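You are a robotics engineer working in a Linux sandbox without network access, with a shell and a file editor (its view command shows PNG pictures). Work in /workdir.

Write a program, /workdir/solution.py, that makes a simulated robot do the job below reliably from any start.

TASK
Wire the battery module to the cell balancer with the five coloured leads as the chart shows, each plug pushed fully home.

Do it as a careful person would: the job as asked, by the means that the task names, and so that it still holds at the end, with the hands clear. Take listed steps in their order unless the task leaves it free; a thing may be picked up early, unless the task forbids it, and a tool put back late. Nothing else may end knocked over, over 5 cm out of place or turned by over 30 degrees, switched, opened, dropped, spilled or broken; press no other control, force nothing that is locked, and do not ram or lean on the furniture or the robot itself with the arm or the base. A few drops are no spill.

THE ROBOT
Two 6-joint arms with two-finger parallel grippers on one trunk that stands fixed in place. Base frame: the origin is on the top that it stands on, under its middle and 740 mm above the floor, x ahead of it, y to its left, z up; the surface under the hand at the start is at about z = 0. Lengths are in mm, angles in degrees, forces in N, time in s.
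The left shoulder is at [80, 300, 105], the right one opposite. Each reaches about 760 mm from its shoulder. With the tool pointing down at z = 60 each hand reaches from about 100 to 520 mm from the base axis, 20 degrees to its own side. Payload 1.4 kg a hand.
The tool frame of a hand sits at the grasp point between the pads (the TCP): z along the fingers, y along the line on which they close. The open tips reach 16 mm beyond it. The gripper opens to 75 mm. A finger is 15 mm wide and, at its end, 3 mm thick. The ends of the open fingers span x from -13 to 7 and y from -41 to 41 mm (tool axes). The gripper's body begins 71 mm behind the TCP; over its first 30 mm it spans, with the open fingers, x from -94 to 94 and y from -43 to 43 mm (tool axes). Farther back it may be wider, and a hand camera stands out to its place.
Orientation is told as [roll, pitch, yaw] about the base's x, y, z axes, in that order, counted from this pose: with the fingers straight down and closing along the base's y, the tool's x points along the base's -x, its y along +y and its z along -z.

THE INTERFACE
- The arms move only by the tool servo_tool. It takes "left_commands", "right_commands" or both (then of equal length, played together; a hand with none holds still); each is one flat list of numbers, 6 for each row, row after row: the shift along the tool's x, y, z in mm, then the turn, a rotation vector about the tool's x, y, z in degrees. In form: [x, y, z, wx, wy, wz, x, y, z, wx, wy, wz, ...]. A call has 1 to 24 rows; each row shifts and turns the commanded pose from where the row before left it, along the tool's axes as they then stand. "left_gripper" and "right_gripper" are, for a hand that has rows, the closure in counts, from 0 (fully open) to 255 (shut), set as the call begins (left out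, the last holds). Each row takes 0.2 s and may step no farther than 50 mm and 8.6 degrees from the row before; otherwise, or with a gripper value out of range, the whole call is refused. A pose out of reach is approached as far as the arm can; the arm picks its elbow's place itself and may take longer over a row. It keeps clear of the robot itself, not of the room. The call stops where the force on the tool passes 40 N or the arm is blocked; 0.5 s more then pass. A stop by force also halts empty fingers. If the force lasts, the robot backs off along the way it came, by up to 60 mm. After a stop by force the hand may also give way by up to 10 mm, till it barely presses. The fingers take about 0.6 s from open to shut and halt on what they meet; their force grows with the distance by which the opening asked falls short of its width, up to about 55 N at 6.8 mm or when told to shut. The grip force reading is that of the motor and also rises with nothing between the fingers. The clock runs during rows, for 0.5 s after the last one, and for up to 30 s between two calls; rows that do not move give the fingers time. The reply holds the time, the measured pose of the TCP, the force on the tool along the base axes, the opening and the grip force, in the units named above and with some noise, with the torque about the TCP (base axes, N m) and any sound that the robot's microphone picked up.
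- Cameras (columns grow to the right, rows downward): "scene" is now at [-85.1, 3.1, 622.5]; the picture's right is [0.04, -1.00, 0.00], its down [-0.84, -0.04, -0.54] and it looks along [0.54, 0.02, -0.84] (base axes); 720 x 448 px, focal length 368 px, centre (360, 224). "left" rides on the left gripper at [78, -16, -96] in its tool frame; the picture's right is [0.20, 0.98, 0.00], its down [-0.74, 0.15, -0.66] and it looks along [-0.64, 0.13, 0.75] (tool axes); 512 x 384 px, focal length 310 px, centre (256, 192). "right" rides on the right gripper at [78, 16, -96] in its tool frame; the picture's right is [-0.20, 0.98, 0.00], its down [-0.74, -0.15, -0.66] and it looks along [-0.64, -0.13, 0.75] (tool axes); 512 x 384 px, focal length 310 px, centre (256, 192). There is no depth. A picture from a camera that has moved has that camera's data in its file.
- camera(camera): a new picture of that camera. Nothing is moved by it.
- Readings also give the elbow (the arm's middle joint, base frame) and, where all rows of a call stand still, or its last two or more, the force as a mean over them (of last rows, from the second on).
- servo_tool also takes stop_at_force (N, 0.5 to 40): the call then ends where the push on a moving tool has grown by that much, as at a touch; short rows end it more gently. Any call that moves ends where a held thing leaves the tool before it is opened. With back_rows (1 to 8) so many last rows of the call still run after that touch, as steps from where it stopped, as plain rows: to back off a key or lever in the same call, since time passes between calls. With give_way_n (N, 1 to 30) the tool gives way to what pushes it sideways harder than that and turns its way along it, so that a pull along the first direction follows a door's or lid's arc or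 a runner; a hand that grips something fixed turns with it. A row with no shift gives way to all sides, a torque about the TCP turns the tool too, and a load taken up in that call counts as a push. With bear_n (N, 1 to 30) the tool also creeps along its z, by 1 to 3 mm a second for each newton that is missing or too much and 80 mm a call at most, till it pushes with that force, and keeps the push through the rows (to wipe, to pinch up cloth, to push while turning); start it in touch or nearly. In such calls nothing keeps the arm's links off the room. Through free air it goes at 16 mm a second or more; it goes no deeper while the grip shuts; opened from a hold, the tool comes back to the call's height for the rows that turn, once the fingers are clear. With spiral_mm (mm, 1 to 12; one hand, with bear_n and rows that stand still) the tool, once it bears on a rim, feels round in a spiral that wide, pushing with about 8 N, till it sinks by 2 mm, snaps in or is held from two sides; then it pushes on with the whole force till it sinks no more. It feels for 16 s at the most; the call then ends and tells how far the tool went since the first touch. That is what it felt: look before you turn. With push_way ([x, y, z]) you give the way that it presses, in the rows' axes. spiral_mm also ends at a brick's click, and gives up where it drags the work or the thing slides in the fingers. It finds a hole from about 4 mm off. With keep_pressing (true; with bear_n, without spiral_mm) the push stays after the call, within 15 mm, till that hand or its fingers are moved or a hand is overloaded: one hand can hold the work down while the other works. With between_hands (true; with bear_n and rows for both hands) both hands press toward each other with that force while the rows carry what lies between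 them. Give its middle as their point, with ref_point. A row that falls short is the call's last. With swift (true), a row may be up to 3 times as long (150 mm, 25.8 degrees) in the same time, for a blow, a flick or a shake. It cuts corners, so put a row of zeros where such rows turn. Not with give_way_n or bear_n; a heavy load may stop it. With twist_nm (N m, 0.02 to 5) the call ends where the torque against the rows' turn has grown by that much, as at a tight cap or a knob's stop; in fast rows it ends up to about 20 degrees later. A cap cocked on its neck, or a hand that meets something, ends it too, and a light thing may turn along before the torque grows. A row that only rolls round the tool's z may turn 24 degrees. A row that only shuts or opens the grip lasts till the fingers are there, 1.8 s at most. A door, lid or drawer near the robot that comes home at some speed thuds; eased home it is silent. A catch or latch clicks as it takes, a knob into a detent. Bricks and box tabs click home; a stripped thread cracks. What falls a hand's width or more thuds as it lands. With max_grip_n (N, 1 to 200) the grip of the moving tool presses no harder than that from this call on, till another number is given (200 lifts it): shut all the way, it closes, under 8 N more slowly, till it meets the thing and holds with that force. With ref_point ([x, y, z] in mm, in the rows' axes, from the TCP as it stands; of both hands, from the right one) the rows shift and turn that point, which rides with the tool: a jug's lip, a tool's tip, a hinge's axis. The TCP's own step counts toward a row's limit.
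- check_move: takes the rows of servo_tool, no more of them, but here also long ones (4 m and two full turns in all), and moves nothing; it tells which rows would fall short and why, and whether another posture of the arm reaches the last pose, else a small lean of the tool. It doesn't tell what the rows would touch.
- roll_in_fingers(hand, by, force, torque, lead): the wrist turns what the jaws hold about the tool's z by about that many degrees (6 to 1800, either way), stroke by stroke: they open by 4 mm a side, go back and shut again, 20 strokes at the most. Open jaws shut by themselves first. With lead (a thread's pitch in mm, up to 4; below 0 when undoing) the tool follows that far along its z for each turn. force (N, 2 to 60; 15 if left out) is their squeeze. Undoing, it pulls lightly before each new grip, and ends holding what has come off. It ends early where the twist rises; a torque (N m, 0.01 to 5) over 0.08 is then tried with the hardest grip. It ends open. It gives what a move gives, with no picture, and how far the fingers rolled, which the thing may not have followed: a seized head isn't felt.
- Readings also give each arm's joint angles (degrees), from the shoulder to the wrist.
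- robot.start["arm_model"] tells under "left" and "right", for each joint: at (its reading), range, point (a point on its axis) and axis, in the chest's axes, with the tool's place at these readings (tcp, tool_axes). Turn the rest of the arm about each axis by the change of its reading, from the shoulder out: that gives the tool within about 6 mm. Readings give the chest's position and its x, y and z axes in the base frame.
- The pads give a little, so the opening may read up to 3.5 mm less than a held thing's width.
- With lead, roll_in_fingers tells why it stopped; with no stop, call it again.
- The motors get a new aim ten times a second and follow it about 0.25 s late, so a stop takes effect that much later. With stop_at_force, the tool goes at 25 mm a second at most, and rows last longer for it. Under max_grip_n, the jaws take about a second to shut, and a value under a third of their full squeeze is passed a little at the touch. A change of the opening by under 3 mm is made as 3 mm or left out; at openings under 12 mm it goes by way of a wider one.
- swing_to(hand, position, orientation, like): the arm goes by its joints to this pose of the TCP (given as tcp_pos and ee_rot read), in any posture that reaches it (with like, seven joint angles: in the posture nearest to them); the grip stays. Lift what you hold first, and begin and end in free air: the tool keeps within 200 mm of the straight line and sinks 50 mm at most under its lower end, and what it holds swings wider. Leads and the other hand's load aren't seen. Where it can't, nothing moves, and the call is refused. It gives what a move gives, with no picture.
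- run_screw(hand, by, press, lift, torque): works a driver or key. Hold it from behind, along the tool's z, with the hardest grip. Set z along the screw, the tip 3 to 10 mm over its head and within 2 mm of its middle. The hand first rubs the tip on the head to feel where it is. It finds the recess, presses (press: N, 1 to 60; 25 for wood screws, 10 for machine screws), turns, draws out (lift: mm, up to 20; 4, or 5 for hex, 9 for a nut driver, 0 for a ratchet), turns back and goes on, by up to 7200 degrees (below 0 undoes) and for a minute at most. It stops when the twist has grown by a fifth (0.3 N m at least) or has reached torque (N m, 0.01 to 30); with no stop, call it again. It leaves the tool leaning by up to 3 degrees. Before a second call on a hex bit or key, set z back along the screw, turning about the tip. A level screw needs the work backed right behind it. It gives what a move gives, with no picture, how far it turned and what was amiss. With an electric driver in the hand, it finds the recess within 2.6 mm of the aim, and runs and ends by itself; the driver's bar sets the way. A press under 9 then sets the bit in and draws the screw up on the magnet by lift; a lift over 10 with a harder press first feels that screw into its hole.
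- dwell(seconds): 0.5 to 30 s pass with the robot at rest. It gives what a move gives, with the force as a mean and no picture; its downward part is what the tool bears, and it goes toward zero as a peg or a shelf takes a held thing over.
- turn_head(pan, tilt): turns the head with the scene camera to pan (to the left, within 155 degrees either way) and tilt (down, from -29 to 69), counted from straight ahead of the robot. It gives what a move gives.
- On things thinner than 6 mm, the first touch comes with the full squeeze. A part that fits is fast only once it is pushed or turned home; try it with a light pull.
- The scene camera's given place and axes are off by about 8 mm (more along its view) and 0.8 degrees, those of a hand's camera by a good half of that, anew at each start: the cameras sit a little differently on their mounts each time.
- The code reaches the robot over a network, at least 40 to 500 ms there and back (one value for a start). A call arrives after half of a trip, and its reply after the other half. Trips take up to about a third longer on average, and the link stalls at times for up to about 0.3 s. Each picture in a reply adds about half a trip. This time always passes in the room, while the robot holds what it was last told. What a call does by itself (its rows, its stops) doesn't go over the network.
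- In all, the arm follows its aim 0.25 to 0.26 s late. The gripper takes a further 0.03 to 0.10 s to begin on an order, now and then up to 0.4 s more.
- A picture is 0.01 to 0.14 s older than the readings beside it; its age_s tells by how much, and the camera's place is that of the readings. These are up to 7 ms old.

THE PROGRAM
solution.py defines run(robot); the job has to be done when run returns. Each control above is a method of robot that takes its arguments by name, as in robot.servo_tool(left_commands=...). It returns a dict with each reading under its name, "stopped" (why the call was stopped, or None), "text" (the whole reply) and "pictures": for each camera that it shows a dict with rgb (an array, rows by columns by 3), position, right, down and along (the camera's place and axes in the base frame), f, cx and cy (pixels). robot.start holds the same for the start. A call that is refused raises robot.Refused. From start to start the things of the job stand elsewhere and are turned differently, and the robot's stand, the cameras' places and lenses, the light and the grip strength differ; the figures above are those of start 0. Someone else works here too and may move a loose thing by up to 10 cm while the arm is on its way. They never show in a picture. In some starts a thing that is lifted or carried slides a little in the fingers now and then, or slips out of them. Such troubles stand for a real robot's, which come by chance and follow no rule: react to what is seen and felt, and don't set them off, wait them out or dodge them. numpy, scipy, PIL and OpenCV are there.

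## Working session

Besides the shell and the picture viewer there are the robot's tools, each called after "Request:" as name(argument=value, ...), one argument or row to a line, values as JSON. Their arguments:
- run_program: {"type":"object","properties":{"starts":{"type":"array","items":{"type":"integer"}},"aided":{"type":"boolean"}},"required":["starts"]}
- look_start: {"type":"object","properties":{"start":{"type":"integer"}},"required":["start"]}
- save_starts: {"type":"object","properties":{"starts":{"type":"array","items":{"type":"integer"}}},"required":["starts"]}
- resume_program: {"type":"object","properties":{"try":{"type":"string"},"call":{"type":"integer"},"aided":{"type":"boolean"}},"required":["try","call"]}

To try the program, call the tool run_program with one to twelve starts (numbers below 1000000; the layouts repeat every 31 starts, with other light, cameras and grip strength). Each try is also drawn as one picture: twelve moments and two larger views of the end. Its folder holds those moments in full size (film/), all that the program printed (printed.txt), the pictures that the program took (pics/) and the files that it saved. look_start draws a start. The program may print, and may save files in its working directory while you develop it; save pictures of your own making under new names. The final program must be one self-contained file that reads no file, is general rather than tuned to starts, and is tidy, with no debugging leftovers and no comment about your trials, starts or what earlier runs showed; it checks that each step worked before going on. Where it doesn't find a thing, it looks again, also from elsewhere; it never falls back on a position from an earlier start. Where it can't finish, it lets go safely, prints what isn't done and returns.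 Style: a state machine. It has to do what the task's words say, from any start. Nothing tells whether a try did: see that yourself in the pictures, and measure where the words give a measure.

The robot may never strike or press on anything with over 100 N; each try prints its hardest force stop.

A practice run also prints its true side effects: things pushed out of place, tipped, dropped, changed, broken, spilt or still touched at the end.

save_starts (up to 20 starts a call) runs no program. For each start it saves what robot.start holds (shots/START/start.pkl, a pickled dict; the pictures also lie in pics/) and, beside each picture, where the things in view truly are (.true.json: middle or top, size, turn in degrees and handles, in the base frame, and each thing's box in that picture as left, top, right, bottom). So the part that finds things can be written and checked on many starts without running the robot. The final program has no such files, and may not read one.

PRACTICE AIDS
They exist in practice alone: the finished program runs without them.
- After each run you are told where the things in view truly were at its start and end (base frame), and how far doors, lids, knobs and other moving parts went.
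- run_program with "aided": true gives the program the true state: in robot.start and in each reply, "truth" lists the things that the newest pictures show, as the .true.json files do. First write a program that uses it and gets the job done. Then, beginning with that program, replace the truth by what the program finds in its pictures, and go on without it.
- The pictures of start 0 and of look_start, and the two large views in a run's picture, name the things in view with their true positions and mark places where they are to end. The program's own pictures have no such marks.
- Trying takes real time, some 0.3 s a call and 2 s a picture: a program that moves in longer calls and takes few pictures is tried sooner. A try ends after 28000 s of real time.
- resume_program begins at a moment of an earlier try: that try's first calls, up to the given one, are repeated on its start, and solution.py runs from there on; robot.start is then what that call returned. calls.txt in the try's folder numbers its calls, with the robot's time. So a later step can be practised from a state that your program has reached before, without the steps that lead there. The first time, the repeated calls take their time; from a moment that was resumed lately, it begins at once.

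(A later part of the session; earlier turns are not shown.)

```bash
cd /workdir && cat src/e_job.py
```

```text
# ---------------------------------------------------------------- job

PITCH, STEEP_PITCH, FLAT_PITCH = radians([45, 10, 53])
PICK_WIDTH, RELEASE_WIDTH, DRAW_WIDTH, HELD_WIDTH = 23, 19, 28, 10.8
# A cable is pinched only lightly: the thin fingertips would dig into it if they shut all the way.
PINCH_WIDTH = 2.6
CARRY_HEIGHT, SHED_HEIGHT, STANDOFF = 75, 170, 16
PICK_LEANS, PUSH_LEANS = radians([0, 6, -6, 12, -12]), radians([0, 15, -15, 30, -30, 42, -42])
DRAW_PITCHES, DRAW_YAWS = radians([10, 28, 44]), radians([0, 25, -25])
INSPECTION_PITCHES = radians([10, 22, 35])
ENOUGH_FORCE = 32
# Poses from which to look at a lying plug: the tool's pitch in degrees, and how far back and up from the grip.
GLANCES = ((25, 25, 60), (25, 50, 70), (35, 30, 55), (25, 25, 100), (44, 35, 45), (25, 25, 130), (35, 0, 110))
# Aims for the pin, aside and up from the middle of the hole.
ENTRY_TRIALS = ((0, 0.3), (0, 0.3), (0, 2.2), (0, -1.6), (1.8, 1.2), (-1.8, -0.6), (0, 4.4), (0, -4),
                (-1.8, 1.2), (1.8, -0.6), (0, 6.6), (0, -6.4))
# Forces with which to feel for the hole. A pin that is in sinks by GIVE between them; one on the rim reads DEPTH_ON_RIM.
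PROBES, GIVE, DEPTH_ON_RIM, SURELY_IN = (4, 10), 3.5, 1, 9
# Pushes along the socket, aside and up.
PUSHES = ((15, 0, 0), (20, 0, 0), (24, 0, 0), (27, 0, 0), (30, 0, 0), (32, 0, 0), (5, 0, 0), (31, 0, -3), (31, 3, 0), (31, -3, 0), (31, 0, 3))
MOST_FELT = 36
# A plug that stands out by less than the first gap is home, by less than the second it is past its snap.
HOME_GAP, SNAP_GAP = 0.7, 2.5

# A plug on the table, its cable, and whether it is seen itself or only that cable.
Loose = namedtuple("Loose", "colour place cable seen")
# Plugging: take the plug that lies at `place` with this grip, and push it into a box with the hand leaning.
Plugging = namedtuple("Plugging", "cost colour place hand box lean pitch grip glance")
# Pressing: take a new hold of a plug that sticks in its socket, and push it home.
Pressing = namedtuple("Pressing", "cost colour place hand box lean pitch")
# Drawing: take hold of a lead at `place`, and lay that part of it down at `goal`. The grips are those at either end.
Drawing = namedtuple("Drawing", "cost colour place hand goal grips")
# A way to shift a lead from a hold to a goal, with the places where its loose plugs will then lie.
Shift = namedtuple("Shift", "cost hold goal places by_barrel")


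def cheapest(tasks):
    return min(tasks, key=lambda task: task.cost, default=None)


@functools.cache
def held(pitch):
    """A plug in the tool frame."""
    return inv(grip_on_plug(pitch)) @ pose(-1.7 * Z)


def boot_of(plug):
    return apply(plug, -(BARREL + BOOT) * X)


def area_of(points):
    return cv2.convexHull(np.array(points, np.float32)[:, :2].copy())


def cover(areas, plug, stations=(-10, -BARREL, -55)):
    """1 if a part of a plug lies in one of the areas of the table, 0 if it is well outside them all."""
    points = apply(plug, np.outer(stations, X))[:, :2].tolist()
    return ramp(max((cv2.pointPolygonTest(area, point, True) for area in areas for point in points), default=-np.inf), -24, 0)


def trailed(plug, length, hold, goal):
    """Where a plug comes to lie when its cable is towed from a hold that far behind it."""
    start = barrel = apply(plug, -BARREL / 2 * X)
    reach = max(norm(start - hold), 0.88 * (length + BARREL / 2 + BOOT))
    for point in np.linspace(hold, goal, 10):
        barrel = point + (barrel - point) * min(1, reach / (norm(barrel - point) + 1e-6))
    turned = wrapped(bearing_of(barrel - goal) - heading_of(plug)) * ramp(norm(barrel - start), 0, 50)
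    return upright(*barrel[:2], heading_of(plug) + turned, PLUG_RADIUS) @ pose(BARREL / 2 * X)


def sprung_back(start, place):
    """A lead is stiff: the shorter the way of a plug, the more of its turn is lost again when the hand lets go."""
    lost = wrapped(heading_of(start) - heading_of(place)) * (0.12 + 0.35 * ramp(distance(start, place), 130, 40))
    return place @ pose(-30 * X) @ upright(0, 0, lost) @ pose(30 * X)


def with_other_end(lead):
    return itertools.zip_longest(lead, lead[::-1] if len(lead) > 1 else ())


class Planner:
    """Works out which plug to take next, with which hand and how."""

    def __init__(self, world, arms, rows):
        self.world, self.arms, self.rows = world, arms, rows
        self.top, self.stuck, self.failed_holds, self.failed_pushes = None, [], [], []

    def open_boxes(self, colour):
        return [name for name in BOXES if self.rows[colour] not in self.world.seated[name]]

    def plugged_boxes(self, colour):
        return [name for name in BOXES if name not in self.open_boxes(colour)]

    def socket(self, colour, box):
        return self.world.socket(box, self.rows[colour])

    def failures_at(self, colour, place):
        return [task for task in self.failed_holds if task.colour == colour and distance(task.place, place) < 15]

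    def failures_in(self, colour, box):
        return [task for task in self.failed_pushes if (task.colour, task.box) == (colour, box)]

    def penalty(self, hand, colour, place):
        return sum(300 + 300 * (task.hand == hand) for task in self.failures_at(colour, place))

    def aside(self, frame):
        """How far to the left of the middle between the boxes a thing lies."""
        return apply(inv(self.world.box("balancer")), frame[:3, 3])[1] - BOXES["balancer"].width / 2

    def loose(self, colour, place, seen=True):
        return Loose(colour, place, [(length, frame) for length, frame in self.top.follow_cable(colour, boot_of(place)) if length < 170], seen)

    def likeliest(self, colour, sightings):
        """The loose plugs of a colour among sightings from several pictures; those that can never be taken count for less."""
        rated = [(sighting.merit - 0.1 * len(self.failures_at(colour, sighting.frame)), sighting.frame) for sighting in sightings]
        kept = []
        for merit, place in sorted(rated, key=lambda entry: -entry[0]):
            if merit > 0.42 and all(distance(place, plug.place) > 22 for plug in kept):
                kept.append(self.loose(colour, place))
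        return kept[:len(self.open_boxes(colour))]

    def hidden_end(self, colour, lead):
        """Where a plug that isn't seen has to be, found by following the cable from the other end; None if that can't be done."""
        top = self.top
        starts = [boot_of(plug.place) for plug in lead] + [top.shown_at(boot_of(self.socket(colour, box))) for box in self.plugged_boxes(colour)]
        cable = top.follow_cable(colour, starts[0] if starts else top.points[top.layers[colour] == top.layers[colour].max()][0])
        return self.loose(colour, cable[-1][1] @ upright(-BARREL - BOOT, 0, np.pi), False) if cable else None

    # ---- the order of work

    def arch(self, colour, boxes=BOXES):
        """Corners of the part of the table over which a lead hangs when it is plugged into these boxes."""
        sockets = [self.socket(colour, box) for box in boxes]
        return [(1 - share) * apply(near, -out * X) + share * apply(far, -out * X)
                for near, far in zip(sockets, sockets[::-1]) for share, out in ((0, 0), (0, 80), (0.4, 145))]

    def arches(self, but):
        """The areas under the leads that are plugged in. A plug that lies there can't be lifted without lifting them too."""
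        return [area_of(self.arch(colour, boxes)) for colour in COLOURS if colour != but and (boxes := self.plugged_boxes(colour))]

    def order(self, leads):
        """The order of colours in which the fewest leads get under an earlier one; a lead that is begun comes first."""
        @functools.cache
        def covers(earlier, colour):
            arch, lying = self.arch(earlier), [frame[:3, 3] for plug in leads[earlier] for _, frame in plug.cable]
            return [max((cover([area_of(area)], plug.place) for plug in leads[colour]), default=0) for area in (arch, arch + lying)]

        def cost(colour, earlier):
            fenced, brushed = np.transpose([covers(other, colour) for other in earlier])
            return fenced.max() + 0.1 * brushed.sum() + len(earlier) * (20 * len(self.plugged_boxes(colour)) + 0.01 * len(leads[colour]))

        return min(itertools.permutations(leads), key=lambda order: sum(cost(order[rank], order[:rank]) for rank in range(1, len(order))))

    def upset(self, plug, box, other):
        """How much plugging one end of a lead upsets its other end: by passing over it, twisting, covering or dragging it."""
        socket = self.socket(plug.colour, box)
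        passes_over = (self.aside(other.place) - self.aside(plug.place)) * (self.aside(other.place) - self.aside(socket)) < 0
        twists = (self.aside(other.place) > self.aside(plug.place)) == (self.aside(socket) > 0)
        return (passes_over + 0.35 * twists + 0.4 * cover([area_of(self.arch(plug.colour, [box]))], other.place)
                + ramp(distance(other.place, socket), 200, 380))

    def tasks(self, colour, lead):
        """What to do with a lead, the best first: draw it clear if it lies badly and that is likely to help, else plug an end in."""
        boxes, arches = self.open_boxes(colour), self.arches(colour)
        pushes = {box: self.easiest_pushes(colour, box) for box in boxes}
        pluggings = [{box: task for box in boxes if (task := self.plugging(plug, box, pushes[box]))} for plug in lead]
        fenced = [cover(arches, plug.place) > 0.75 for plug in lead]
        awkward = [under or not tasks or bool(self.failures_at(colour, plug.place)) for plug, tasks, under in zip(lead, pluggings, fenced)]
        hands = {hand for box in boxes for hand in pushes[box]}
        drawing = hands and any(awkward) and self.drawing(lead, awkward, hands)
        drawn = sum(isinstance(task, Drawing) and task.colour == colour for task in self.failed_holds)
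        if drawing and (all(awkward) or (any(fenced) and drawn < 3) or drawing.cost + 100 * drawn < 350):
            yield drawing
        rated = []
        for (plug, other), tasks, later in zip(with_other_end(lead), pluggings, pluggings[::-1]):
            for box, task in tasks.items():
                second = min((second.cost for name, second in later.items() if name != box), default=700)
                rated.append((task.cost + (second + 500 * self.upset(plug, box, other) if other else 0), task))
        yield min(rated, key=lambda entry: entry[0], default=(0, drawing))[1]

    # ---- ways to do it

    def ways_to_push(self, arm, colour, box, pitches):
        """The leans and pitches in which a hand can plug a socket, each with its effort; a leaning wrist can push harder."""
        socket, failed = self.socket(colour, box), [task for task in self.failures_in(colour, box) if task.hand == arm.hand]
        for lean, pitch in itertools.product(PUSH_LEANS, pitches):
            home = socket @ rolled(lean) @ inv(held(pitch))
            postures = (arm.reaches(shifted(home, rise * Z - back * socket[:3, 0]), RELEASE_WIDTH, 4.5)
                        for back, rise in ((0, 0), (PIN + STANDOFF, 0), (PIN + STANDOFF, CARRY_HEIGHT - SOCKET_HEIGHT)))
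            postures = list(itertools.takewhile(lambda q: q is not None, postures))
            if len(postures) == 3:
                weakness = max(ENOUGH_FORCE - arm.strength(postures[0], socket[:3, 0], held(pitch)[:3, 3]), 0)
                penalty = sum(60 + 200 * ((task.lean, task.pitch) == (lean, pitch)) for task in failed)
                yield 15 * weakness + 40 * abs(lean) + 100 * (pitch - PITCH) + penalty, lean, pitch

    def easiest_pushes(self, colour, box, pitches=(PITCH,)):
        return {hand: push for hand, arm in self.arms.items() if (push := min(self.ways_to_push(arm, colour, box, pitches), default=None))}

    @staticmethod
    def way_to_take(arm, plug):
        """A grip on a lying plug and a posture from which to look at it first, or None."""
        grips = (grip_on_plug(PITCH, lean, PICK_WIDTH) for lean in PICK_LEANS)
        grip = next((grip for grip in grips if all(arm.reaches(shifted(plug @ grip, rise * Z), PICK_WIDTH) is not None for rise in (0, 26))), None)
        for pitch, back, rise in GLANCES if grip is not None else ():
            glance = arm.reaches(shifted(plug @ pose(-back * X) @ grip_on_plug(radians(pitch)), rise * Z), PICK_WIDTH, 10)
            if glance is not None:
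                return grip, glance
        return None

    def plugging(self, plug, box, pushes):
        middle = (plug.place[1, 3] + self.socket(plug.colour, box)[1, 3]) / 2
        return cheapest(Plugging(effort - 0.1 * self.arms[hand].side * middle + self.penalty(hand, plug.colour, plug.place),
                                 plug.colour, plug.place, hand, box, lean, pitch, *way)
                        for hand, (effort, lean, pitch) in pushes.items()
                        if plug.seen and (way := self.way_to_take(self.arms[hand], plug.place)))

    def pressing(self, colour, box):
        return cheapest(Pressing(effort, colour, self.socket(colour, box), hand, box, lean, pitch)
                        for hand, (effort, lean, pitch) in self.easiest_pushes(colour, box, (PITCH, FLAT_PITCH)).items())

    # ---- drawing a lead clear

    def within_span(self, colour, point, span):
        return all(norm(boot_of(self.socket(colour, box)) - point) < span for box in self.plugged_boxes(colour))

    def easily_taken(self, place, hands):
        """Whether a hand can take a plug there, even if it comes to lie a little turned."""
        places = [place] + [place @ pose(-40 * X) @ upright(0, 0, angle) @ pose(30 * X) for angle in radians([15, -15])]
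        return any(all(self.way_to_take(self.arms[hand], place) for place in places) for hand in hands)

    def drawbacks(self, plug):
        """A function that tells what speaks against a place for a plug."""
        arches, boxes, surroundings = self.arches(plug.colour), self.world.boxes(), grid(range(-50, 20, 5), range(-20, 21, 5), 0)

        def cost(place):
            gap = min(box_gap(BOXES[name], frame, place[:3, 3]) for name, frame in boxes.items())
            askew = abs(wrapped(heading_of(place) - heading_of(boxes["balancer"])))
            return (500 * cover(arches, place, (5, -BARREL, -55)) + 500 * self.top.clutter(apply(place, surroundings), plug.colour)
                    + 150 * ramp(gap, 80, 20) + 80 * max(askew - 1, 0))
        return cost

    def effort_to_hold(self, plug, hold):
        crowd = self.top.clutter(apply(hold, grid(range(-12, 13, 4), (-18, -14, -10, 10, 14, 18), 0)))
        return 400 * crowd + 800 * cover(self.arches(plug.colour), hold, (10, -10))

    def swings(self, plug, other=None):
        """Ways to lay a plug elsewhere by its barrel. It swings about a point of its cable, and keeps off the lead's other end."""
        hold, here, drawbacks = plug.place @ pose(GRIP_PLACE * X), plug.place[:3, 3], self.drawbacks(plug)
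        pivot = ([apply(plug.place, -130 * X)] + [frame[:3, 3] for length, frame in plug.cable if 50 < length < 110])[-1]
< truncated lines 250-475 >
...n planner.stuck if len(planner.failures_in(colour, box)) < 8)
        tasks = (task for colour in planner.order(leads) for task in planner.tasks(colour, leads[colour]))
        self.task = next(filter(None, itertools.chain(pressings, tasks)), None)
        if not self.task:
            raise Lost("no plug can be taken")
        return {Plugging: self.approach, Pressing: self.regrip, Drawing: self.draw_clear}[type(self.task)]

    def draw_clear(self):
        arm, task = self.arm, self.task
        start, end = task.place @ task.grips[0], task.goal @ task.grips[1]
        arm.travel(arm.near(shifted(start, 45 * Z), arm.solve(start)), DRAW_WIDTH)
        arm.run_up(shifted(start, 20 * Z), -Z, FINGER_TIP)
        for rise in (8, -5):
            arm.creep(FINGER_TIP, shifted(start, rise * Z))
        arm.grip(PINCH_WIDTH)
        rise = 24 if arm.width() > PLUG_RADIUS else 12
        last = arm.solve(end)
        stops = [arm.near(arm.raised(start, rise)), arm.near(arm.raised(end, rise, last), last)]
        try:
            arm.tug(arm.path(stops + [arm.near(shifted(end, 2 * Z), last)]))
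        except HeldBack:
            arm.travel(arm.near(shifted(start, 15 * Z)))
            raise
        self.planner.failed_holds.append(task)
        self.setbacks += 1
        return self.withdraw

    # ---- taking it

    def approach(self):
        arm, world, task = self.arm, self.world, self.task
        arm.travel(task.glance, PICK_WIDTH)
        view, missed = self.look(arm.hand)
        if missed and not self.planner.failures_at(task.colour, task.place):
            raise Lost(f"the {missed[0]} isn't where it was seen")
        top = TopView(view, world.boxes(), task.place[:2, 3] - 110, task.place[:2, 3] + 110)
        near = [sighting.frame for sighting in top.plugs(task.colour)
                if np.all(np.abs(apply(inv(task.place), sighting.frame[:3, 3])) < (32, 20, 1)) and sighting.frame[:3, 0] @ task.place[:3, 0] > 0.8]
        if not world.find_lying_plug(view, task.colour, *((near[0], 0.4) if near else (task.place, 0.65))):
            raise Setback("the plug isn't where it was seen")
        if tilt_of(world.plug()) < radians(-6) and not self.planner.failures_at(task.colour, task.place):
            raise Setback("the plug lies on another lead")
        return self.grasp

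    def grasp(self):
        arm, world = self.arm, self.world

        def at_plug(rise):
            plug = world.plug()
            tilt = min(tilt_of(plug), radians(14)) * (tilt_of(plug) > radians(5))
            return shifted(upright(*plug[:2, 3], heading_of(plug), PLUG_RADIUS) @ tilted(tilt) @ self.task.grip, rise * Z)

        arm.run_up(at_plug(26), -Z, FINGER_TIP)
        view = world.hand_view(arm.hand)
        world.insist(lambda least_hits: world.fit_loose_plug(view, least_hits), "plug", World.NUDGED)
        for rise in (14, 3, -4):
            arm.creep(FINGER_TIP, at_plug(rise))
        self.close_on_plug()
        return self.lift

    def close_on_plug(self):
        along = (inv(self.arm.tool() @ held(self.task.pitch)) @ self.world.plug())[0, 3]
        self.arm.grip(0)
        self.check_hold()
        self.world.expect_plug(self.task.colour, held(self.task.pitch) @ pose(along * X), World.HELD, self.arm.hand)

    def check_hold(self):
        if abs(self.arm.width() - HELD_WIDTH) > 1.2:
            raise Setback("the fingers don't have the barrel")

    def lift(self):
        """Raise the plug; if a lead hangs over it, draw it back first, so that its pin doesn't hook that lead."""
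        arm, world = self.arm, self.world
        plug, low = arm.tool() @ world.plug(), shifted(arm.tool(), 6 * Z)
        covered, onward = cover(self.planner.arches(self.task.colour), plug, (PIN, 0)) > 0.2, plug[:3, 0] * (1, 1, 0)
        backs = [shifted(low, -length * onward) for length in (42, 30, 20) if covered] + [shifted(low, 15 * Z - 12 * onward)]
        back = next((back for back in backs if arm.reaches(back, HELD_WIDTH, 4) is not None), shifted(low, 15 * Z))
        raised = arm.solve(arm.raised(back, CARRY_HEIGHT - (back @ world.plug())[2, 3]), arm.joints())
        arm.follow(arm.path([arm.near(back), self.task.glance if raised is None else raised]))
        return self.carry

    def shed(self):
        """Lift the plug high with its pin pointing up, so that other leads slide off its boot."""
        arm, self.has_shed = self.arm, True
        plug = arm.tool() @ self.world.plug()
        for tilt in radians([35, 25, 12, 0, -15]):
            tool = plug @ pose(rotation=turn(-tilt * Y)) @ inv(self.world.plug())
            q = arm.solve(arm.raised(tool, SHED_HEIGHT - plug[2, 3]), arm.joints())
            if q is not None and all(arm.clearance(step, HELD_WIDTH) > 4 for step in arm.path([q])):
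                arm.tug(arm.path([q]))
                break
        return self.carry

    def carry(self):
        self.arm.travel(self.arm.solve(self.tool_at(-STANDOFF - 4, 0, CARRY_HEIGHT - SOCKET_HEIGHT)))
        self.look_at_socket()
        return self.enter

    # ---- plugging it in

    def tool_at(self, depth, aside=0.0, up=0.0):
        """The tool's pose with the pin's tip this deep in the socket."""
        return self.socket() @ pose((depth - PIN, aside, up)) @ rolled(self.task.lean) @ inv(self.world.plug())

    def pin(self):
        """The pin's tip in the tool frame."""
        return apply(self.world.plug(), PIN * X)

    def tip(self):
        """The pin's tip in the socket's frame."""
        return apply(inv(self.socket()) @ self.arm.tool(), self.pin())

    def push(self, depth, force, aside=0.0, up=0.0):
        return self.arm.push(self.tool_at(depth, aside, up), self.socket()[:3, :3] @ force, self.world.plug()[:3, 3])

    def look_at_socket(self):
        world, box = self.world, self.task.box
        self.check_hold()
        view = world.hand_view(self.arm.hand)
        if not world.insist(lambda least_hits: world.fit_box(view, box, least_hits), box, World.BOX_SHOVED) or world.one_socket_off(view, box):
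            raise Lost("the socket isn't where it was seen")
        slip = inv(held(self.task.pitch)) @ world.plug()
        if abs(slip[0, 3]) > 8 or not radians(-8) < tilt_of(slip) < radians(14):
            raise Setback("the plug has slipped in the fingers")

    def enter(self):
        arm = self.arm
        arm.heard_snap, self.at_socket = False, True
        for aim in ENTRY_TRIALS:
            arm.run_up(self.tool_at(-STANDOFF, *aim), self.socket()[:3, 0], self.pin())
            for depth in (-9, -4):
                self.look_at_socket()
                arm.creep(self.pin(), self.tool_at(depth, *aim))
            arm.creep(self.pin(), self.tool_at(0, *aim), self.tool_at(8, *aim))
            if self.feel_hole(aim):
                return self.push_home
        raise Setback("the pin didn't find the hole")

    def feel_hole(self, aim):
        """Whether the pin is in: it sinks further as the push grows, or it won't come out. If not, it has been drawn back."""
        arm, depths = self.arm, []
        for force in PROBES:
            self.push(8 + force / 2, (force, 0, 0), *aim)
            depths.append(self.tip()[0])
            if arm.leans_on_something() and depths[0] < SURELY_IN:
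                raise Setback("the hand touches a box")
            if depths[0] < DEPTH_ON_RIM:
                break
        if arm.heard_snap or depths[0] > SURELY_IN + 2 or (depths[-1] - depths[0] > GIVE and depths[-1] > SURELY_IN):
            return True
        arm.move(self.tool_at(min(depths[0], 3) - 11, *np.clip(self.tip()[1:], -2.5, 2.5)), free=False)
        if self.tip()[0] > depths[0] - 2:
            return True
        self.world.plug_base = self.world.plug_base @ pose(0.7 * np.clip(DEPTH_ON_RIM - depths[0], -5, 5) * X)
        return False

    def push_home(self):
        """Push harder step by step until the plug snaps in, and then once more."""
        most = np.inf
        for force, aside, up in PUSHES:
            force, snapped = min(force, most), self.arm.heard_snap
            if not self.push(min(PIN + 3, self.tip()[0] + 5), (force, aside, up)):
                if self.tip()[0] < 5:
                    raise Setback("the push was stopped, and the pin has come out")
                break
            if not (self.arm.heard_snap or -5 < (rolled(self.task.lean)[:3, :3].T @ self.tip())[2] < 9):
                raise Setback("the pin has slid off the socket")
            if snapped or self.arm.leans_on_something():
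                break
            most = force + MOST_FELT - self.arm.felt()
        return self.let_go

    def let_go(self):
        arm, world, task = self.arm, self.world, self.task
        world.holder = None
        world.seated[task.box].add(self.planner.rows[task.colour])
        if not arm.heard_snap:
            print(f"The {task.colour} plug hasn't snapped into the {task.box} yet.")
            self.planner.stuck.append((task.colour, task.box))
            self.planner.failed_pushes.append(task)
            self.setbacks += 1
        if task.box == "module":
            world.belief.loosen("module", (1.5, 1, 0.012))
        for _ in range(2):
            arm.relax()
        arm.grip(RELEASE_WIDTH)
        inward, _, up = (self.socket() @ rolled(task.lean))[:3, :3].T
        off = shifted(arm.tool(), 20 * up - 6 * inward)
        arm.move(off, arm.raised(shifted(off, -20 * inward), 45))
        self.park(arm.hand)
        return self.survey

    def regrip(self):
        """Take a new hold of a plug that isn't home."""
        arm, world, task = self.arm, self.world, self.task

        def at_plug(rise, plug):
            return plug @ rolled(task.lean) @ pose(rise * Z) @ inv(held(task.pitch))

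        self.at_socket = True
        arm.travel(arm.solve(at_plug(35, self.socket() @ pose(-25 * X))), PICK_WIDTH)
        view, _ = self.look(arm.hand)
        gap = world.plug_gap(view, task.colour, self.socket())
        if gap is None and any(isinstance(other, Pressing) for other in self.planner.failures_in(task.colour, task.box)):
            self.unseat(task.colour, task.box)
        if gap is None:
            raise Setback("the plug can't be made out in its socket")
        plug = self.socket() @ pose(-gap * X)
        arm.run_up(at_plug(20, plug), -(plug @ rolled(task.lean))[:3, 2], FINGER_TIP)
        for rise in (9, 0):
            arm.creep(FINGER_TIP, at_plug(rise, plug))
        self.close_on_plug()
        self.unseat(task.colour, task.box)
        if gap < SNAP_GAP:
            self.planner.failed_pushes.append(task)
        arm.heard_snap = gap < SNAP_GAP
        self.push(PIN - gap + 4, (22 if arm.heard_snap else 10, 0, 0))
        return self.push_home

    def unseat(self, colour, box):
        self.world.seated[box].discard(self.planner.rows[colour])
        self.planner.stuck = [other for other in self.planner.stuck if other != (colour, box)]

    def gaps_in(self, box):
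        """For each colour, how far its plug stands out of a box in the pictures that show it; nothing if no hand can look."""
        world, gaps = self.world, []
        arms = sorted(self.arms.values(), key=lambda arm: -arm.side * world.box(box)[1, 3])
        for pitch, arm in itertools.product(INSPECTION_PITCHES, arms):
            for aside in (35, -35, 0) if len(gaps) < 2 else ():
                if self.go_to(arm.hand, world.box(box) @ pose((-45, aside, 135), tool_attitude(pitch))):
                    view, _ = self.look(arm.hand)
                    gaps.append([world.plug_gap(view, colour, self.planner.socket(colour, box)) for colour in COLOURS])
            self.park(arm.hand)
        return {colour: [gap for gap in seen if gap is not None] for colour, seen in zip(COLOURS, zip(*gaps))}

    def inspect(self):
        """Look at every plug once more, since work on one lead may have pulled at another."""
        planner = self.planner
        for box in BOXES:
            for colour, gaps in self.gaps_in(box).items():
                pressings = sum(isinstance(task, Pressing) for task in planner.failures_in(colour, box))
                if (np.median(gaps) if gaps else SNAP_GAP) > min(HOME_GAP * (1 + pressings), SNAP_GAP + 0.1):
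                    print(f"The {colour} plug doesn't look home in the {box}.")
                    planner.stuck.append((colour, box))
        self.setbacks += bool(planner.stuck)
        return self.survey if planner.stuck else None

    # ---- getting out of trouble

    def recover(self):
        if not self.task:
            for hand in HANDS:
                self.arms[hand].relax()
                self.park(hand)
            return self.survey if self.planner else self.study_bench
        self.arm.relax()
        holding = self.world.holder and self.arm.width() > 3
        if holding and isinstance(self.trouble, HeldBack) and not (self.has_shed or self.at_socket):
            return self.shed
        (self.planner.failed_pushes if self.at_socket else self.planner.failed_holds).append(self.task)
        if holding:
            depth, *offset = self.tip()
            return self.let_go if depth > 5 and norm(offset) < 5 else self.set_down
        self.world.holder = None
        return self.withdraw

    def set_down(self):
        """Lay the plug on an open place or, if the hand is caught, back where it was."""
        arm, task = self.arm, self.task
        caught = isinstance(self.trouble, HeldBack) and not self.at_socket
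        shifts = [] if caught else sorted(self.planner.swings(self.planner.loose(task.colour, task.place)), key=lambda shift: shift.cost)
        place = next((shift.places[0] for shift in shifts[:200] if self.planner.easily_taken(shift.places[0], [arm.hand])), task.place)
        spot = upright(*place[:2, 3], heading_of(place), PLUG_RADIUS) @ (self.planner.way_to_take(arm, place) or [grip_on_plug(PITCH)])[0]
        with contextlib.suppress(Setback):
            if self.tip()[0] > -10:
                arm.move(shifted(arm.tool(), -15 * self.socket()[:3, 0]), free=False)
            arm.move(arm.raised(arm.tool(), max(CARRY_HEIGHT - arm.tool()[2, 3], 0)), free=False)
            arm.travel(arm.solve(shifted(spot, 50 * Z)))
        below = shifted(arm.tool(), (spot[2, 3] + 1 - arm.tool()[2, 3]) * Z)
        self.world.holder = None
        if arm.reaches(below, PICK_WIDTH, 0) is not None:
            arm.move(below, free=False)
        return self.withdraw

    def withdraw(self):
        arm = self.arm
        arm.grip(PICK_WIDTH)
        if arm.tool()[2, 3] < 90:
            with contextlib.suppress(Setback):
                arm.move(arm.raised(arm.tool(), 95 - arm.tool()[2, 3]))
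        self.park(arm.hand)
        return self.survey

    def give_up(self):
        self.world.holder = None
        for hand, arm in self.arms.items():
            with contextlib.suppress(*self.troubles):
                arm.grip(PICK_WIDTH)
                self.park(hand)


def run(robot):
    Job(robot).run()
```

```bash
cd /workdir && sed -n 248,480p src/e_job.py
```

```text
        hold, here, drawbacks = plug.place @ pose(GRIP_PLACE * X), plug.place[:3, 3], self.drawbacks(plug)
        pivot = ([apply(plug.place, -130 * X)] + [frame[:3, 3] for length, frame in plug.cable if 50 < length < 110])[-1]
        other_leg = np.array([other.place[:3, 3]] + [frame[:3, 3] for length, frame in other.cable if length < 90] if other else [1e3 * Z])
        effort = self.effort_to_hold(plug, hold) + (drawbacks(other.place) if other else 0)
        for spot in here + grid(*[np.arange(-175, 176, 25)] * 2, 0):
            swing = wrapped(bearing_of(spot - pivot) - heading_of(plug.place))
            if norm(spot - here) > 30 and abs(swing) < radians(110) and self.within_span(plug.colour, spot, LEAD_SPAN - 20):
                cost = (effort + 0.5 * norm(spot - here) + max(norm(here - pivot) - norm(spot - pivot), 0)
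                        + 400 * ramp(cdist(np.linspace(here, spot, 20)[5:], other_leg).min(), 25, 12))
                for bend in radians([0, 20, -20]):
                    laid = upright(*spot[:2], heading_of(plug.place) + 1.2 * swing + bend, PLUG_RADIUS)
                    place = sprung_back(plug.place, laid)
                    crowded = ramp(cdist(apply(place, np.outer((PIN, -BARREL), X)), other_leg).min(), 45, 20)
                    yield Shift(cost + 80 * abs(bend) + 200 * crowded + drawbacks(place), hold, laid @ pose(GRIP_PLACE * X),
                                [place] + ([other.place] if other else []), True)

    def tows(self, plug, other):
        """Ways to tow a lead by the cable behind a plug. The plugs trail after the hand, also from under other leads."""
        drawbacks = self.drawbacks(plug)
        for length, hold in plug.cable:
            effort, here = self.effort_to_hold(plug, hold), hold[:3, 3]
            ends = [(plug.place, length)] + ([(other.place, CABLE - length)] if other else [])
            for way, heading in itertools.product(range(50, 231, 30), radians(range(0, 360, 15))):
                spot = apply(upright(*here[:2], heading, PLUG_RADIUS), way * X)
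                if (spot - here) @ (plug.place[:3, 3] - here) > 0.35 * way * norm(plug.place[:3, 3] - here):
                    continue
                places = [trailed(*end, here, spot) for end in ends]
                turned = wrapped(bearing_of(places[0][:3, 3] - spot) - bearing_of(plug.place[:3, 3] - here))
                places = [sprung_back(start, place) for (start, _), place in zip(ends, places)]
                crowded = ramp(distance(*places), 35, 15) if other else 0
                cramped = ramp(min(norm(spot[:2] - POSTS, axis=1) - POST_RADII), 130, 50)
                cost = effort + 0.5 * way + 200 * crowded + 100 * cramped + 400 * self.top.clutter(np.linspace(here, spot, 40)[8:])
                if self.within_span(plug.colour, spot, LEAD_SPAN - length):
                    yield Shift(cost + sum(map(drawbacks, places)), hold, upright(*spot[:2], heading_of(hold) + turned, PLUG_RADIUS), places, False)

    def ways_to_hold(self, colour, hold):
        """The hands and grips with which a lead can be taken hold of, each with its cost and posture, the best first."""
        ways = []
        for (hand, arm), pitch, flip, yaw in itertools.product(self.arms.items(), DRAW_PITCHES, (0, np.pi), DRAW_YAWS):
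            grip = upright(0, 0, flip) @ pose(-GRIP_PLACE * X) @ grip_on_plug(pitch)
            q = arm.reaches(hold @ upright(0, 0, yaw) @ grip, DRAW_WIDTH, 10)
            ways += [] if q is None else [(self.penalty(hand, colour, hold) + 60 * pitch + 150 * abs(yaw), arm, grip, yaw, q)]
        return sorted(ways, key=lambda way: way[0])

    @staticmethod
    def drawings_for(colour, shift, ways_to_hold):
        turned = wrapped(heading_of(shift.goal) - heading_of(shift.hold))
        for (cost, arm, grip, yaw, q), last_yaw in itertools.product(ways_to_hold, DRAW_YAWS[:1 if shift.by_barrel else 3]):
            grips = [upright(0, 0, angle) @ grip for angle in (yaw, last_yaw)]
            end = arm.reaches(shift.goal @ grips[1], DRAW_WIDTH, 10)
            if end is not None and np.abs(end - q).max() < radians(150) and all(arm.clearance(step, DRAW_WIDTH) > 8 for step in arm.line(q, end)):
                cost += 100 * abs(last_yaw) + 300 * max(-last_yaw * turned, 0) + 80 * ramp(min(q[2], end[2]), radians(40), radians(20))
                yield Drawing(cost, colour, shift.hold, arm.hand, shift.goal, grips)

    def drawing(self, lead, awkward, hands):
        """The best way to shift a lead so that its plugs can be taken by one of these hands; None if there is none."""
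        @functools.cache
        def easily_taken(x, y, heading):
            return self.easily_taken(upright(15 * x, 15 * y, heading / 6, PLUG_RADIUS), hands)

        shifts, colour, holds, best = [], lead[0].colour, {}, Drawing(2500, *[None] * 5)
        for (plug, other), flags in zip(with_other_end(lead), (awkward, awkward[::-1])):
            for shift in itertools.chain(self.tows(plug, other), self.swings(plug, other) if plug.seen else ()):
                left_lying = [flag and distance(end.place, place) < 25 for flag, end, place in zip(flags, (plug, other), shift.places)]
                shifts.append(shift._replace(cost=shift.cost + 200 * sum(left_lying) + 400 * (sum(left_lying) == sum(flags))))
        for shift in sorted(shifts, key=lambda shift: shift.cost)[:2000]:
            if shift.cost > best.cost - 10:
                break
            if id(shift.hold) not in holds:
                holds[id(shift.hold)] = self.ways_to_hold(colour, shift.hold)
            cost = shift.cost + min((way[0] for way in holds[id(shift.hold)]), default=np.inf)
            for place in shift.places:
                cost += 300 * (cost < best.cost and not easily_taken(*np.round([*place[:2, 3] / 15, 6 * heading_of(place)])))
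            task = next(self.drawings_for(colour, shift, holds[id(shift.hold)]), None) if cost < best.cost else None
            if task and task.cost + cost - holds[id(shift.hold)][0][0] < best.cost:
                best = task._replace(cost=task.cost + cost - holds[id(shift.hold)][0][0])
        return best if best.hand else None


class Job:
    """The state machine. Each state does one step, checks it, and returns the next state."""
    MOST_SETBACKS = 40

    def __init__(self, robot):
        self.robot, self.world = robot, World(robot)
        self.arms = {hand: Arm(self.world, hand) for hand in HANDS}
        self.planner, self.task, self.trouble = None, None, None
        self.setbacks, self.lost, self.has_shed, self.at_socket = 0, False, False, False
        # A picture that is too poor to be worked out is a setback like any other.
        self.troubles = (Setback, robot.Refused, ValueError, LookupError, cv2.error)

    def run(self):
        state = self.clear_view
        while state:
            try:
                state = state()
            except self.troubles as trouble:
                print(f"{state.__name__}: {trouble}")
                self.trouble, self.setbacks = trouble, self.setbacks + 1
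                self.lost |= isinstance(trouble, Lost)
                state = self.recover if self.setbacks < self.MOST_SETBACKS + 4 else self.give_up
        self.report()

    @property
    def arm(self):
        return self.arms[self.task.hand]

    def socket(self):
        return self.planner.socket(self.task.colour, self.task.box)

    def report(self):
        missing = [(colour, name) for colour in COLOURS for name in (self.planner.open_boxes(colour) if self.planner else BOXES)]
        missing += self.planner.stuck if self.planner else []
        print("Not done: " + ", ".join(f"{colour} lead to the {name}" for colour, name in missing) if missing else "All ten plugs are home.")

    def turn_head(self, pan, tilt):
        self.world.readings = self.robot.turn_head(pan=pan, tilt=tilt)

    def look(self, hand):
        """A picture from a hand, and the boxes that should be in it but are not."""
        view = self.world.hand_view(hand)
        fits = {name: self.world.fit_box(view, name) for name in BOXES}
        return view, [name for name, hits in fits.items() if hits == 0 or (hits and self.world.one_socket_off(view, name))]

    def go_to(self, hand, target):
        """Bring an empty hand to a pose from which to look, if it can get there."""
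        arm = self.arms[hand]
        q = arm.reaches(target, PICK_WIDTH, 12)
        path = None if q is None else arm.route(q, PICK_WIDTH)
        if path is not None:
            arm.follow(path, closure_for(PICK_WIDTH))
        return path is not None

    def park(self, hand):
        arm = self.arms[hand]
        if np.abs(arm.joints() - arm.parked()).max() > radians(5):
            arm.travel(arm.parked())

    # ---- getting ready

    def clear_view(self):
        for hand, arm in self.arms.items():
            x, y, _ = arm.tool()[:3, 3]
            raised = arm.solve(pose((x - 60, y, 165), tool_attitude(radians(25))))
            arm.follow(arm.path([raised, arm.parked()]))
            self.world.fit_fingers(hand)
        return self.study_bench

    def study_bench(self):
        """Find the boxes and read the chart with the head. This is done anew whenever things are not where they were believed to be."""
        self.world.start_afresh()
        self.lost = True
        for pan, tilt in ((0, 38), (-15, 34), (15, 42), (0, 28), (0, 48), (25, 38), (-25, 44)):
            self.turn_head(pan, tilt)
            view = self.world.scene_view()
            if all([self.world.find_box(view, name) for name in ("balancer", "module")]):
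                rows = read_chart(view, self.world.box("balancer"))
                if rows or self.planner:
                    self.planner, self.lost = self.planner or Planner(self.world, self.arms, rows), False
                    self.turn_head(0, 57)
                    return self.calibrate_hands
        print("The boxes or the chart could not be made out.")
        return None

    def lookouts(self, name, pitch):
        """Poses from which a hand sees a box and the table before it."""
        return [self.world.box(name) @ pose((-back, aside, 100), tool_attitude(pitch)) for back, aside in ((110, 0), (70, 0), (110, 40), (110, -40))]

    def calibrate_hands(self):
        """Let each hand look at each box from close by. The module's face is small and pale in the head's picture, so it is found anew."""
        self.world.belief.loosen("module", (20, 20, 0.03))
        for hand in HANDS:
            for name in ("balancer", "module"):
                for lookout in self.lookouts(name, radians(35)):
                    if self.go_to(hand, lookout) and self.world.anchor(self.world.hand_view(hand), name, 0.7):
                        break
            self.park(hand)
        return self.survey

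    # ---- choosing the next plug

    def views_of_table(self):
        """Top views of the table, each with the least merit of a sighting in it: from the head, the hands, the head turned aside."""
        world = self.world
        view = world.scene_view()
        world.fit_box(view, "balancer")
        if not world.find_box(view, "module"):
            raise Lost("the module can't be made out")
        self.planner.top = TopView(view, world.boxes(), (60, -560), (700, 560))
        yield self.planner.top, 0.5
        for pan in (35, -35):
            self.turn_head(pan, 57)
            view = world.scene_view()
            self.turn_head(0, 57)
            yield TopView(view, world.boxes(), (0, -700), (750, 700)), 0.6
        for hand, name in zip(HANDS, BOXES):
            if any(self.go_to(hand, lookout) for lookout in self.lookouts(name, STEEP_PITCH)):
                (view, _), middle = self.look(hand), world.box(name)[:2, 3]
                top = TopView(view, world.boxes(), middle - 200, middle + 200)
                self.park(hand)
                yield top, 0.75

    def loose_leads(self):
        """The loose plugs by colour. If the next lead lacks one, it is sought from elsewhere, and last by following the cable."""
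        planner = self.planner
        sightings = {colour: [] for colour in COLOURS if planner.open_boxes(colour)}
        for top, least_merit in self.views_of_table():
            for colour in sightings:
                sightings[colour] += [sighting for sighting in top.plugs(colour) if sighting.merit > least_merit]
            leads = {colour: planner.likeliest(colour, seen) for colour, seen in sightings.items()}
            short = [colour for colour, lead in leads.items() if len(lead) < len(planner.open_boxes(colour))]
            if not short or (planner.order(leads)[0] not in short and all(leads.values())):
                break
        for colour in short:
            leads[colour] += filter(None, [planner.hidden_end(colour, leads[colour])])
        return leads

    def survey(self):
        """Choose the next task. Each lead is finished before the next is begun, so that it comes to lie on top."""
        planner, self.task, self.has_shed, self.at_socket = self.planner, None, False, False
        if self.setbacks >= self.MOST_SETBACKS:
            return self.give_up
        if self.lost:
            return self.study_bench
        if not planner.stuck and not any(map(planner.open_boxes, COLOURS)):
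            return self.inspect
        leads = self.loose_leads()
        pressings = (planner.pressing(colour, box) for colour, box in planner.stuck if len(planner.failures_in(colour, box)) < 8)
        tasks = (task for colour in planner.order(leads) for task in planner.tasks(colour, leads[colour]))
        self.task = next(filter(None, itertools.chain(pressings, tasks)), None)
        if not self.task:
            raise Lost("no plug can be taken")
        return {Plugging: self.approach, Pressing: self.regrip, Drawing: self.draw_clear}[type(self.task)]
```

```bash
cd /workdir && cat src/d_motion.py; grep -l "withdraw: a pose is out of reach" runs/*/printed.txt | xargs grep -c "withdraw: a pose is out of reach"; cat dev/chaos.py
```

```text
# ---------------------------------------------------------------- motion


class Setback(Exception):
    """A step did not work."""


class HeldBack(Setback):
    """A lead keeps the hand from following."""


class Lost(Setback):
    """What is believed about the boxes is in doubt."""


def closure_for(width):
    return round(255 - 3.43 * width)


class Arm:
    """One arm. Its joints are springs with friction: each trails its aim by some slack, and bends under load."""
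    SLACK = radians([0.25, 0.47, 0.55, 0.7, 0.48, 0.3])
    STIFFNESS = 1000.0 * np.array([80, 80, 80, 10, 10, 10])
    MOST_BEND = radians(27)
    LEAST_ELBOW, MOST_SHOULDER, LEAST_REACH = radians(18), radians(88), 260
    DETOURS = ((45, 0), (90, 0), (0, 170), (45, 170), (100, 190), (-50, 190))
    RUN_UP, MOST_LAG, MOST_TUG = radians(0.5), 22, 38
    STEERING_WEIGHT = np.array([1, 1, 1, 15, 15, 15.0])
    ROW_SHIFT, ROW_TURN, ROW_SWING, ROWS_PER_CALL = 45, radians(8), radians(9), 24

    def __init__(self, world, hand):
        self.world, self.hand, self.chain = world, hand, world.chains[hand]
        self.side = 1 if hand == "left" else -1
        self.aim, self.slack, self.way = self.joints(), self.SLACK.copy(), np.zeros(6)
        self.heard_snap = False

    def joints(self):
        return self.world.joints(self.hand)

    def tool(self, q=None):
        return self.world.tool(self.hand, q)

    def width(self):
        return self.world.width(self.hand)

    def solve(self, target, seed=None, margin=radians(1.5)):
        return self.chain.solve(target, seed, margin, self.world.belief[self.hand + " joints"])

    def parked(self):
        bearing = self.side * radians(55)
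        return self.solve(upright(60, self.side * 300, bearing) @ pose((230, 0, 170), tool_attitude(radians(25))))

    def clearance(self, q, width):
        """The least gap between the hand, with what it holds, and the boxes, their plugs or the robot's own stand."""
        points = hand_points(self.hand, round(width))
        if self.world.holder == self.hand:
            points = np.vstack([points, apply(self.world.plug(), plug_points())])
        tool, joints, _ = self.chain.links(q + self.world.belief[self.hand + " joints"])
        points, forearm = apply(tool, points), np.linspace(joints[2], joints[4], 10)
        gaps = [norm(forearm[:, :2] - POSTS[0], axis=1).min() - POST_RADII[0] - ARM_RADIUS]
        gaps += [box_gap(BOXES[name], frame, points).min() for name, frame in self.world.boxes().items()]
        gaps += [box_gap(plate, upright(*place, 0), points).min() for plate, place in PLATES]
        for frame in self.world.seated_plugs():
            local = apply(inv(frame), points)
            gaps.append(norm(local - np.outer(np.clip(local[:, 0], -BARREL, 0), X), axis=1).min() - PLUG_RADIUS + 3)
        return min(gaps + [(norm(points[:, None, :2] - POSTS, axis=-1) - POST_RADII).min()])

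    def reaches(self, target, width, gap=6):
        """A posture for a pose that is well within reach and clear of things, or None."""
        q = self.solve(target, margin=radians(4))
        at_ease = q is not None and q[2] > self.LEAST_ELBOW and abs(q[0]) < self.MOST_SHOULDER
        return q if at_ease and self.clearance(q, width) > gap else None

    def rows_between(self, a, b):
        step = inv(self.chain.forward(a)) @ self.chain.forward(b)
        return max(norm(step[:3, 3]) / self.ROW_SHIFT, norm(turn_of(step[:3, :3])) / self.ROW_TURN, np.abs(b - a).max() / self.ROW_SWING)

    def line(self, a, b, swung=False):
        """Joint angles that ease the tool from one posture to another, straight or swung round the shoulder."""
        axis = self.chain.points[0] * (1, 1, 0)
        start, end = (self.tool(q)[:3, 3] - axis for q in (a, b))
        least = min(self.LEAST_REACH, norm(start[:2]), norm(end[:2]))
        path = []
        for share in np.linspace(0, 1, int(1.6 * self.rows_between(a, b)) + 3)[1:-1]:
            share = share * share * (3 - 2 * share)
            q, place = a + share * (b - a), start + share * (end - start)
            place[:2] = self.tool(q)[:2, 3] - axis[:2] if swung else place[:2] * max(1, least / norm(place[:2]))
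            even = self.solve(pose(axis + place, self.tool(q)[:3, :3]), q, 0)
            path.append(q if even is None else even)
        return path + [b]

    def raised(self, tool, rise, seed=None):
        """A pose above the given one, drawn toward the shoulder as far as the arm's length asks for."""
        homeward = (self.chain.points[0] - tool[:3, 3]) * (1, 1, 0)
        for length in (0, 15, 30, 50):
            target = shifted(tool, rise * Z + length * homeward / norm(homeward))
            q = self.solve(target, self.joints() if seed is None else seed)
            if q is not None and q[2] > self.LEAST_ELBOW:
                break
        return target

    def path(self, stops, swung=False):
        return [q for a, b in itertools.pairwise([self.joints()] + stops) for q in self.line(a, b, swung)]

    def detours(self, q):
        """Ways out of a posture, by rising and drawing back from the boxes, each with its length."""
        tool, back = self.tool(q), -self.world.box("balancer")[:3, 0]
        yield 0, []
        for length, height in self.DETOURS:
            place = self.raised(shifted(tool, length * back), max(height - tool[2, 3], 0), q)
            via = self.solve(place, q)
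            if via is not None and distance(place, tool) > 10:
                yield distance(place, tool), [via]

    def route(self, goal, width):
        """A path to the goal: the shortest that keeps well clear of things, else the one that keeps clearest, or None."""
        ends = (self.joints(), goal)
        gaps = [self.clearance(q, width) for q in ends]
        best, widest = None, min(gaps + [4]) - 3
        ways = [(out + home + 60 * swung, first + last, swung)
                for (out, first), (home, last), swung in itertools.product(*map(self.detours, ends), (False, True))]
        for _, stops, swung in sorted(ways, key=lambda way: way[0]):
            path = self.path(stops + [goal], swung)
            along = np.linspace(0, len(path) - 1, len(path))
            wanted = np.minimum(18, np.minimum(gaps[0] - 2 + 1.5 * along, gaps[1] - 2 + 1.5 * along[::-1]))
            met = np.array([self.clearance(q, width) for q in path])
            if all(met > wanted):
                return path
            if met.min() > widest:
                best, widest = path, met.min()
        return best

    def send(self, aims, closure=None):
        """Command a row of aims, then rest for a moment. Tells whether the robot played it all."""
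        stops = [q for a, b in itertools.pairwise([self.aim] + aims) for q in np.linspace(a, b, int(1.05 * self.rows_between(a, b)) + 2)[1:]]
        stops.append(stops[-1])
        for first in range(0, len(stops), self.ROWS_PER_CALL):
            batch = stops[first:first + self.ROWS_PER_CALL]
            steps = [inv(here) @ there for here, there in itertools.pairwise(map(self.chain.forward, [self.aim] + batch))]
            order = {self.hand + "_commands": np.ravel([(step[:3, 3], np.degrees(turn_of(step[:3, :3]))) for step in steps]).tolist()}
            if closure is not None:
                order[self.hand + "_gripper"] = closure
            reply = self.world.readings = self.world.robot.servo_tool(**order)
            self.aim = batch[-1]
            self.heard_snap |= "snap" in str(reply.get("heard"))
            if reply["stopped"] or "out of reach" in reply["text"]:
                self.aim, self.way = self.joints(), np.zeros(6)
                return False
        return True

    def follow(self, path, closure=None, free=True):
        """Move along a path, leading each joint by its slack; in free air, learn from where the joints end up."""
        mark, way_before = self.joints(), self.way
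        lead, aims = self.aim - mark if free else self.way * self.slack, []
        for q in path:
            moves = np.abs(q - mark) > radians(0.06)
            self.way, mark = np.where(moves, np.sign(q - mark), self.way), np.where(moves, q, mark)
            lead = np.where(moves, self.way * self.slack, lead)
            aims.append(q + lead)
        if not self.send(aims, closure):
            raise Setback("the arm was stopped")
        if free:
            if distance(self.tool(), self.tool(path[-1])) > self.MOST_LAG:
                raise HeldBack("the hand is held back")
            short = path[-1] - self.joints()
            turned = (self.way * way_before < 0) & (len(path) < 4)
            self.slack = np.clip(self.slack + 0.2 * turned * self.way * short, 0.6 * self.SLACK, 1.5 * self.SLACK)
            self.aim = self.aim - short + np.clip(0.4 * short, -radians(0.15), radians(0.15))

    def near(self, target, seed=None):
        q = self.solve(target, self.joints() if seed is None else seed, 0)
        if q is None:
            raise Setback("a pose is out of reach")
        return q

    def move(self, *targets, closure=None, free=True):
        self.follow(self.path([self.near(target) for target in targets]), closure, free=free)

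    def travel(self, goal, width=None):
        path = None if goal is None else self.route(goal, width or self.width())
        if path is None:
            raise Setback("there is no clear way")
        if self.world.holder == self.hand:
            self.tug(path)
        else:
            self.follow(path, width and closure_for(width))

    def tug(self, path):
        """Follow a path with a lead in the hand, piece by piece, so as to stop before the lead is pulled hard."""
        for first in range(0, len(path), 2):
            piece = path[first:first + 2]
            self.follow(piece, free=False)
            if distance(self.tool(), self.tool(piece[-1])) > self.MOST_TUG:
                raise HeldBack("the lead is caught")

    def steering(self, q, point):
        """How each joint shifts a point of the tool and turns the tool, the turn weighted as a length."""
        return self.chain.jacobian(q + self.world.belief[self.hand + " joints"], point) * self.STEERING_WEIGHT[:, None]

    def run_up(self, target, onward, point):
        """Go to a pose in such a way that the joints can creep on from there, and steer a little, without turning back."""
        q = self.near(target)
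        steering = self.steering(q, point)
        wishes = [20 * onward] + [5 * onward + 1.5 * side * across for across in null_space([onward]).T for side in (-1, 1)]
        way = min(grid(*[(-1, 1)] * 6), key=lambda way: sum(nnls(steering * way, np.r_[wish, 0, 0, 0])[1] for wish in wishes))
        self.follow(self.path([q - way * self.RUN_UP]) + [q - share * way * self.RUN_UP for share in (1, 0.5, 0)])

    def creep(self, point, *targets):
        """Bring a point of the tool exactly to its places, in small steps for which no joint turns back through its slack."""
        q, path = self.joints(), []
        self.aim = q + self.way * self.slack
        for target in targets:
            start, length = q, distance(self.tool(q), target)
            for _ in range(2):
                tool, steering = self.tool(q), self.steering(q, point)
                wish = np.r_[apply(target, point) - apply(tool, point), turn_of(target[:3, :3] @ tool[:3, :3].T)] * self.STEERING_WEIGHT
                q = start + self.way * nnls(steering * self.way, wish + steering @ (q - start))[0]
            path += list(np.linspace(start, q, int(length / 3) + 2)[1:])
        if not self.send([q + self.way * self.slack for q in path]):
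            raise Setback("the arm was stopped")

    def felt(self):
        return norm(self.world.readings[self.hand + "_contact_force"])

    def leans_on_something(self):
        """A push with the pin leaves hardly any torque about the grasp point; a touch with the hand's body does."""
        return norm(self.world.readings[self.hand + "_wrist_torque"]) > 1.3

    def grip(self, width):
        self.send([self.aim] * 3, closure_for(width))

    def bend(self, q, force, point):
        """How far the joints' aims have to lie ahead for a point of the tool to push with this force."""
        return self.steering(q, point)[:3].T @ force / self.STIFFNESS

    def share_allowed(self, q, bend):
        """How many times a bend fits into what the joints can take."""
        room = np.where(bend > 0, self.chain.limits[:, 1] - q, q - self.chain.limits[:, 0]) - radians(2)
        return (np.clip(room, 0, self.MOST_BEND) / (np.abs(bend) + 1e-9)).min()

    def strength(self, q, way, point):
        """The greatest force with which a point of the tool can push that way."""
        return self.share_allowed(q, self.bend(q, way, point))

    def push(self, target, force, point):
        """Hold the tool at a pose while a point of it pushes. Tells whether that went without a stop."""
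        q, now = self.near(target), self.joints()
        bend = q + self.way * self.slack + self.bend(q, force, point) - now
        return self.send([now + bend * min(1, self.share_allowed(now, bend))])

    def relax(self):
        """Take the load off the joints. If that moves them far, their aim was not where it was believed to be."""
        self.send([self.joints()])
        self.way = np.zeros(6)
        if np.abs(self.joints() - self.aim).max() > radians(3):
            self.aim = self.joints()


0

import random
RND = random.Random(); COUNT = dict(n=0, c=0)
_sv = Job.survey
def survey(s):
    r = _sv(s)
    if not COUNT['n']: RND.seed(int(s.robot.start['pictures']['scene']['f'] * 10))
    COUNT['n'] += 1
    if isinstance(s.task, Plugging) and COUNT['n'] in (1, 5, 9):
        d = RND.choice([(-50, -60, .1), (0, -80, 0), (0, -34, 0), (-70, 0, -.1), (-20, -68, 0), (15, -45, 0)])
        s.world.belief.mean[s.world.belief.slots['module']] += d; print('  == CHAOS module belief', d, s.task.box)
    if isinstance(s.task, Plugging) and COUNT['n'] == 7:
        s.task = s.task._replace(place=shifted(s.task.place, (-30, 40, 0))); print('  == CHAOS plug')
    return r
survey.__name__ = 'survey'; Job.survey = survey
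_lk = Job.look_at_socket
def look_at_socket(s):
    COUNT['c'] += 1
    if COUNT['c'] in (7, 17):
        print('  == CHAOS drop'); s.arm.grip(16); s.arm.grip(0)
    return _lk(s)
Job.look_at_socket = look_at_socket
```

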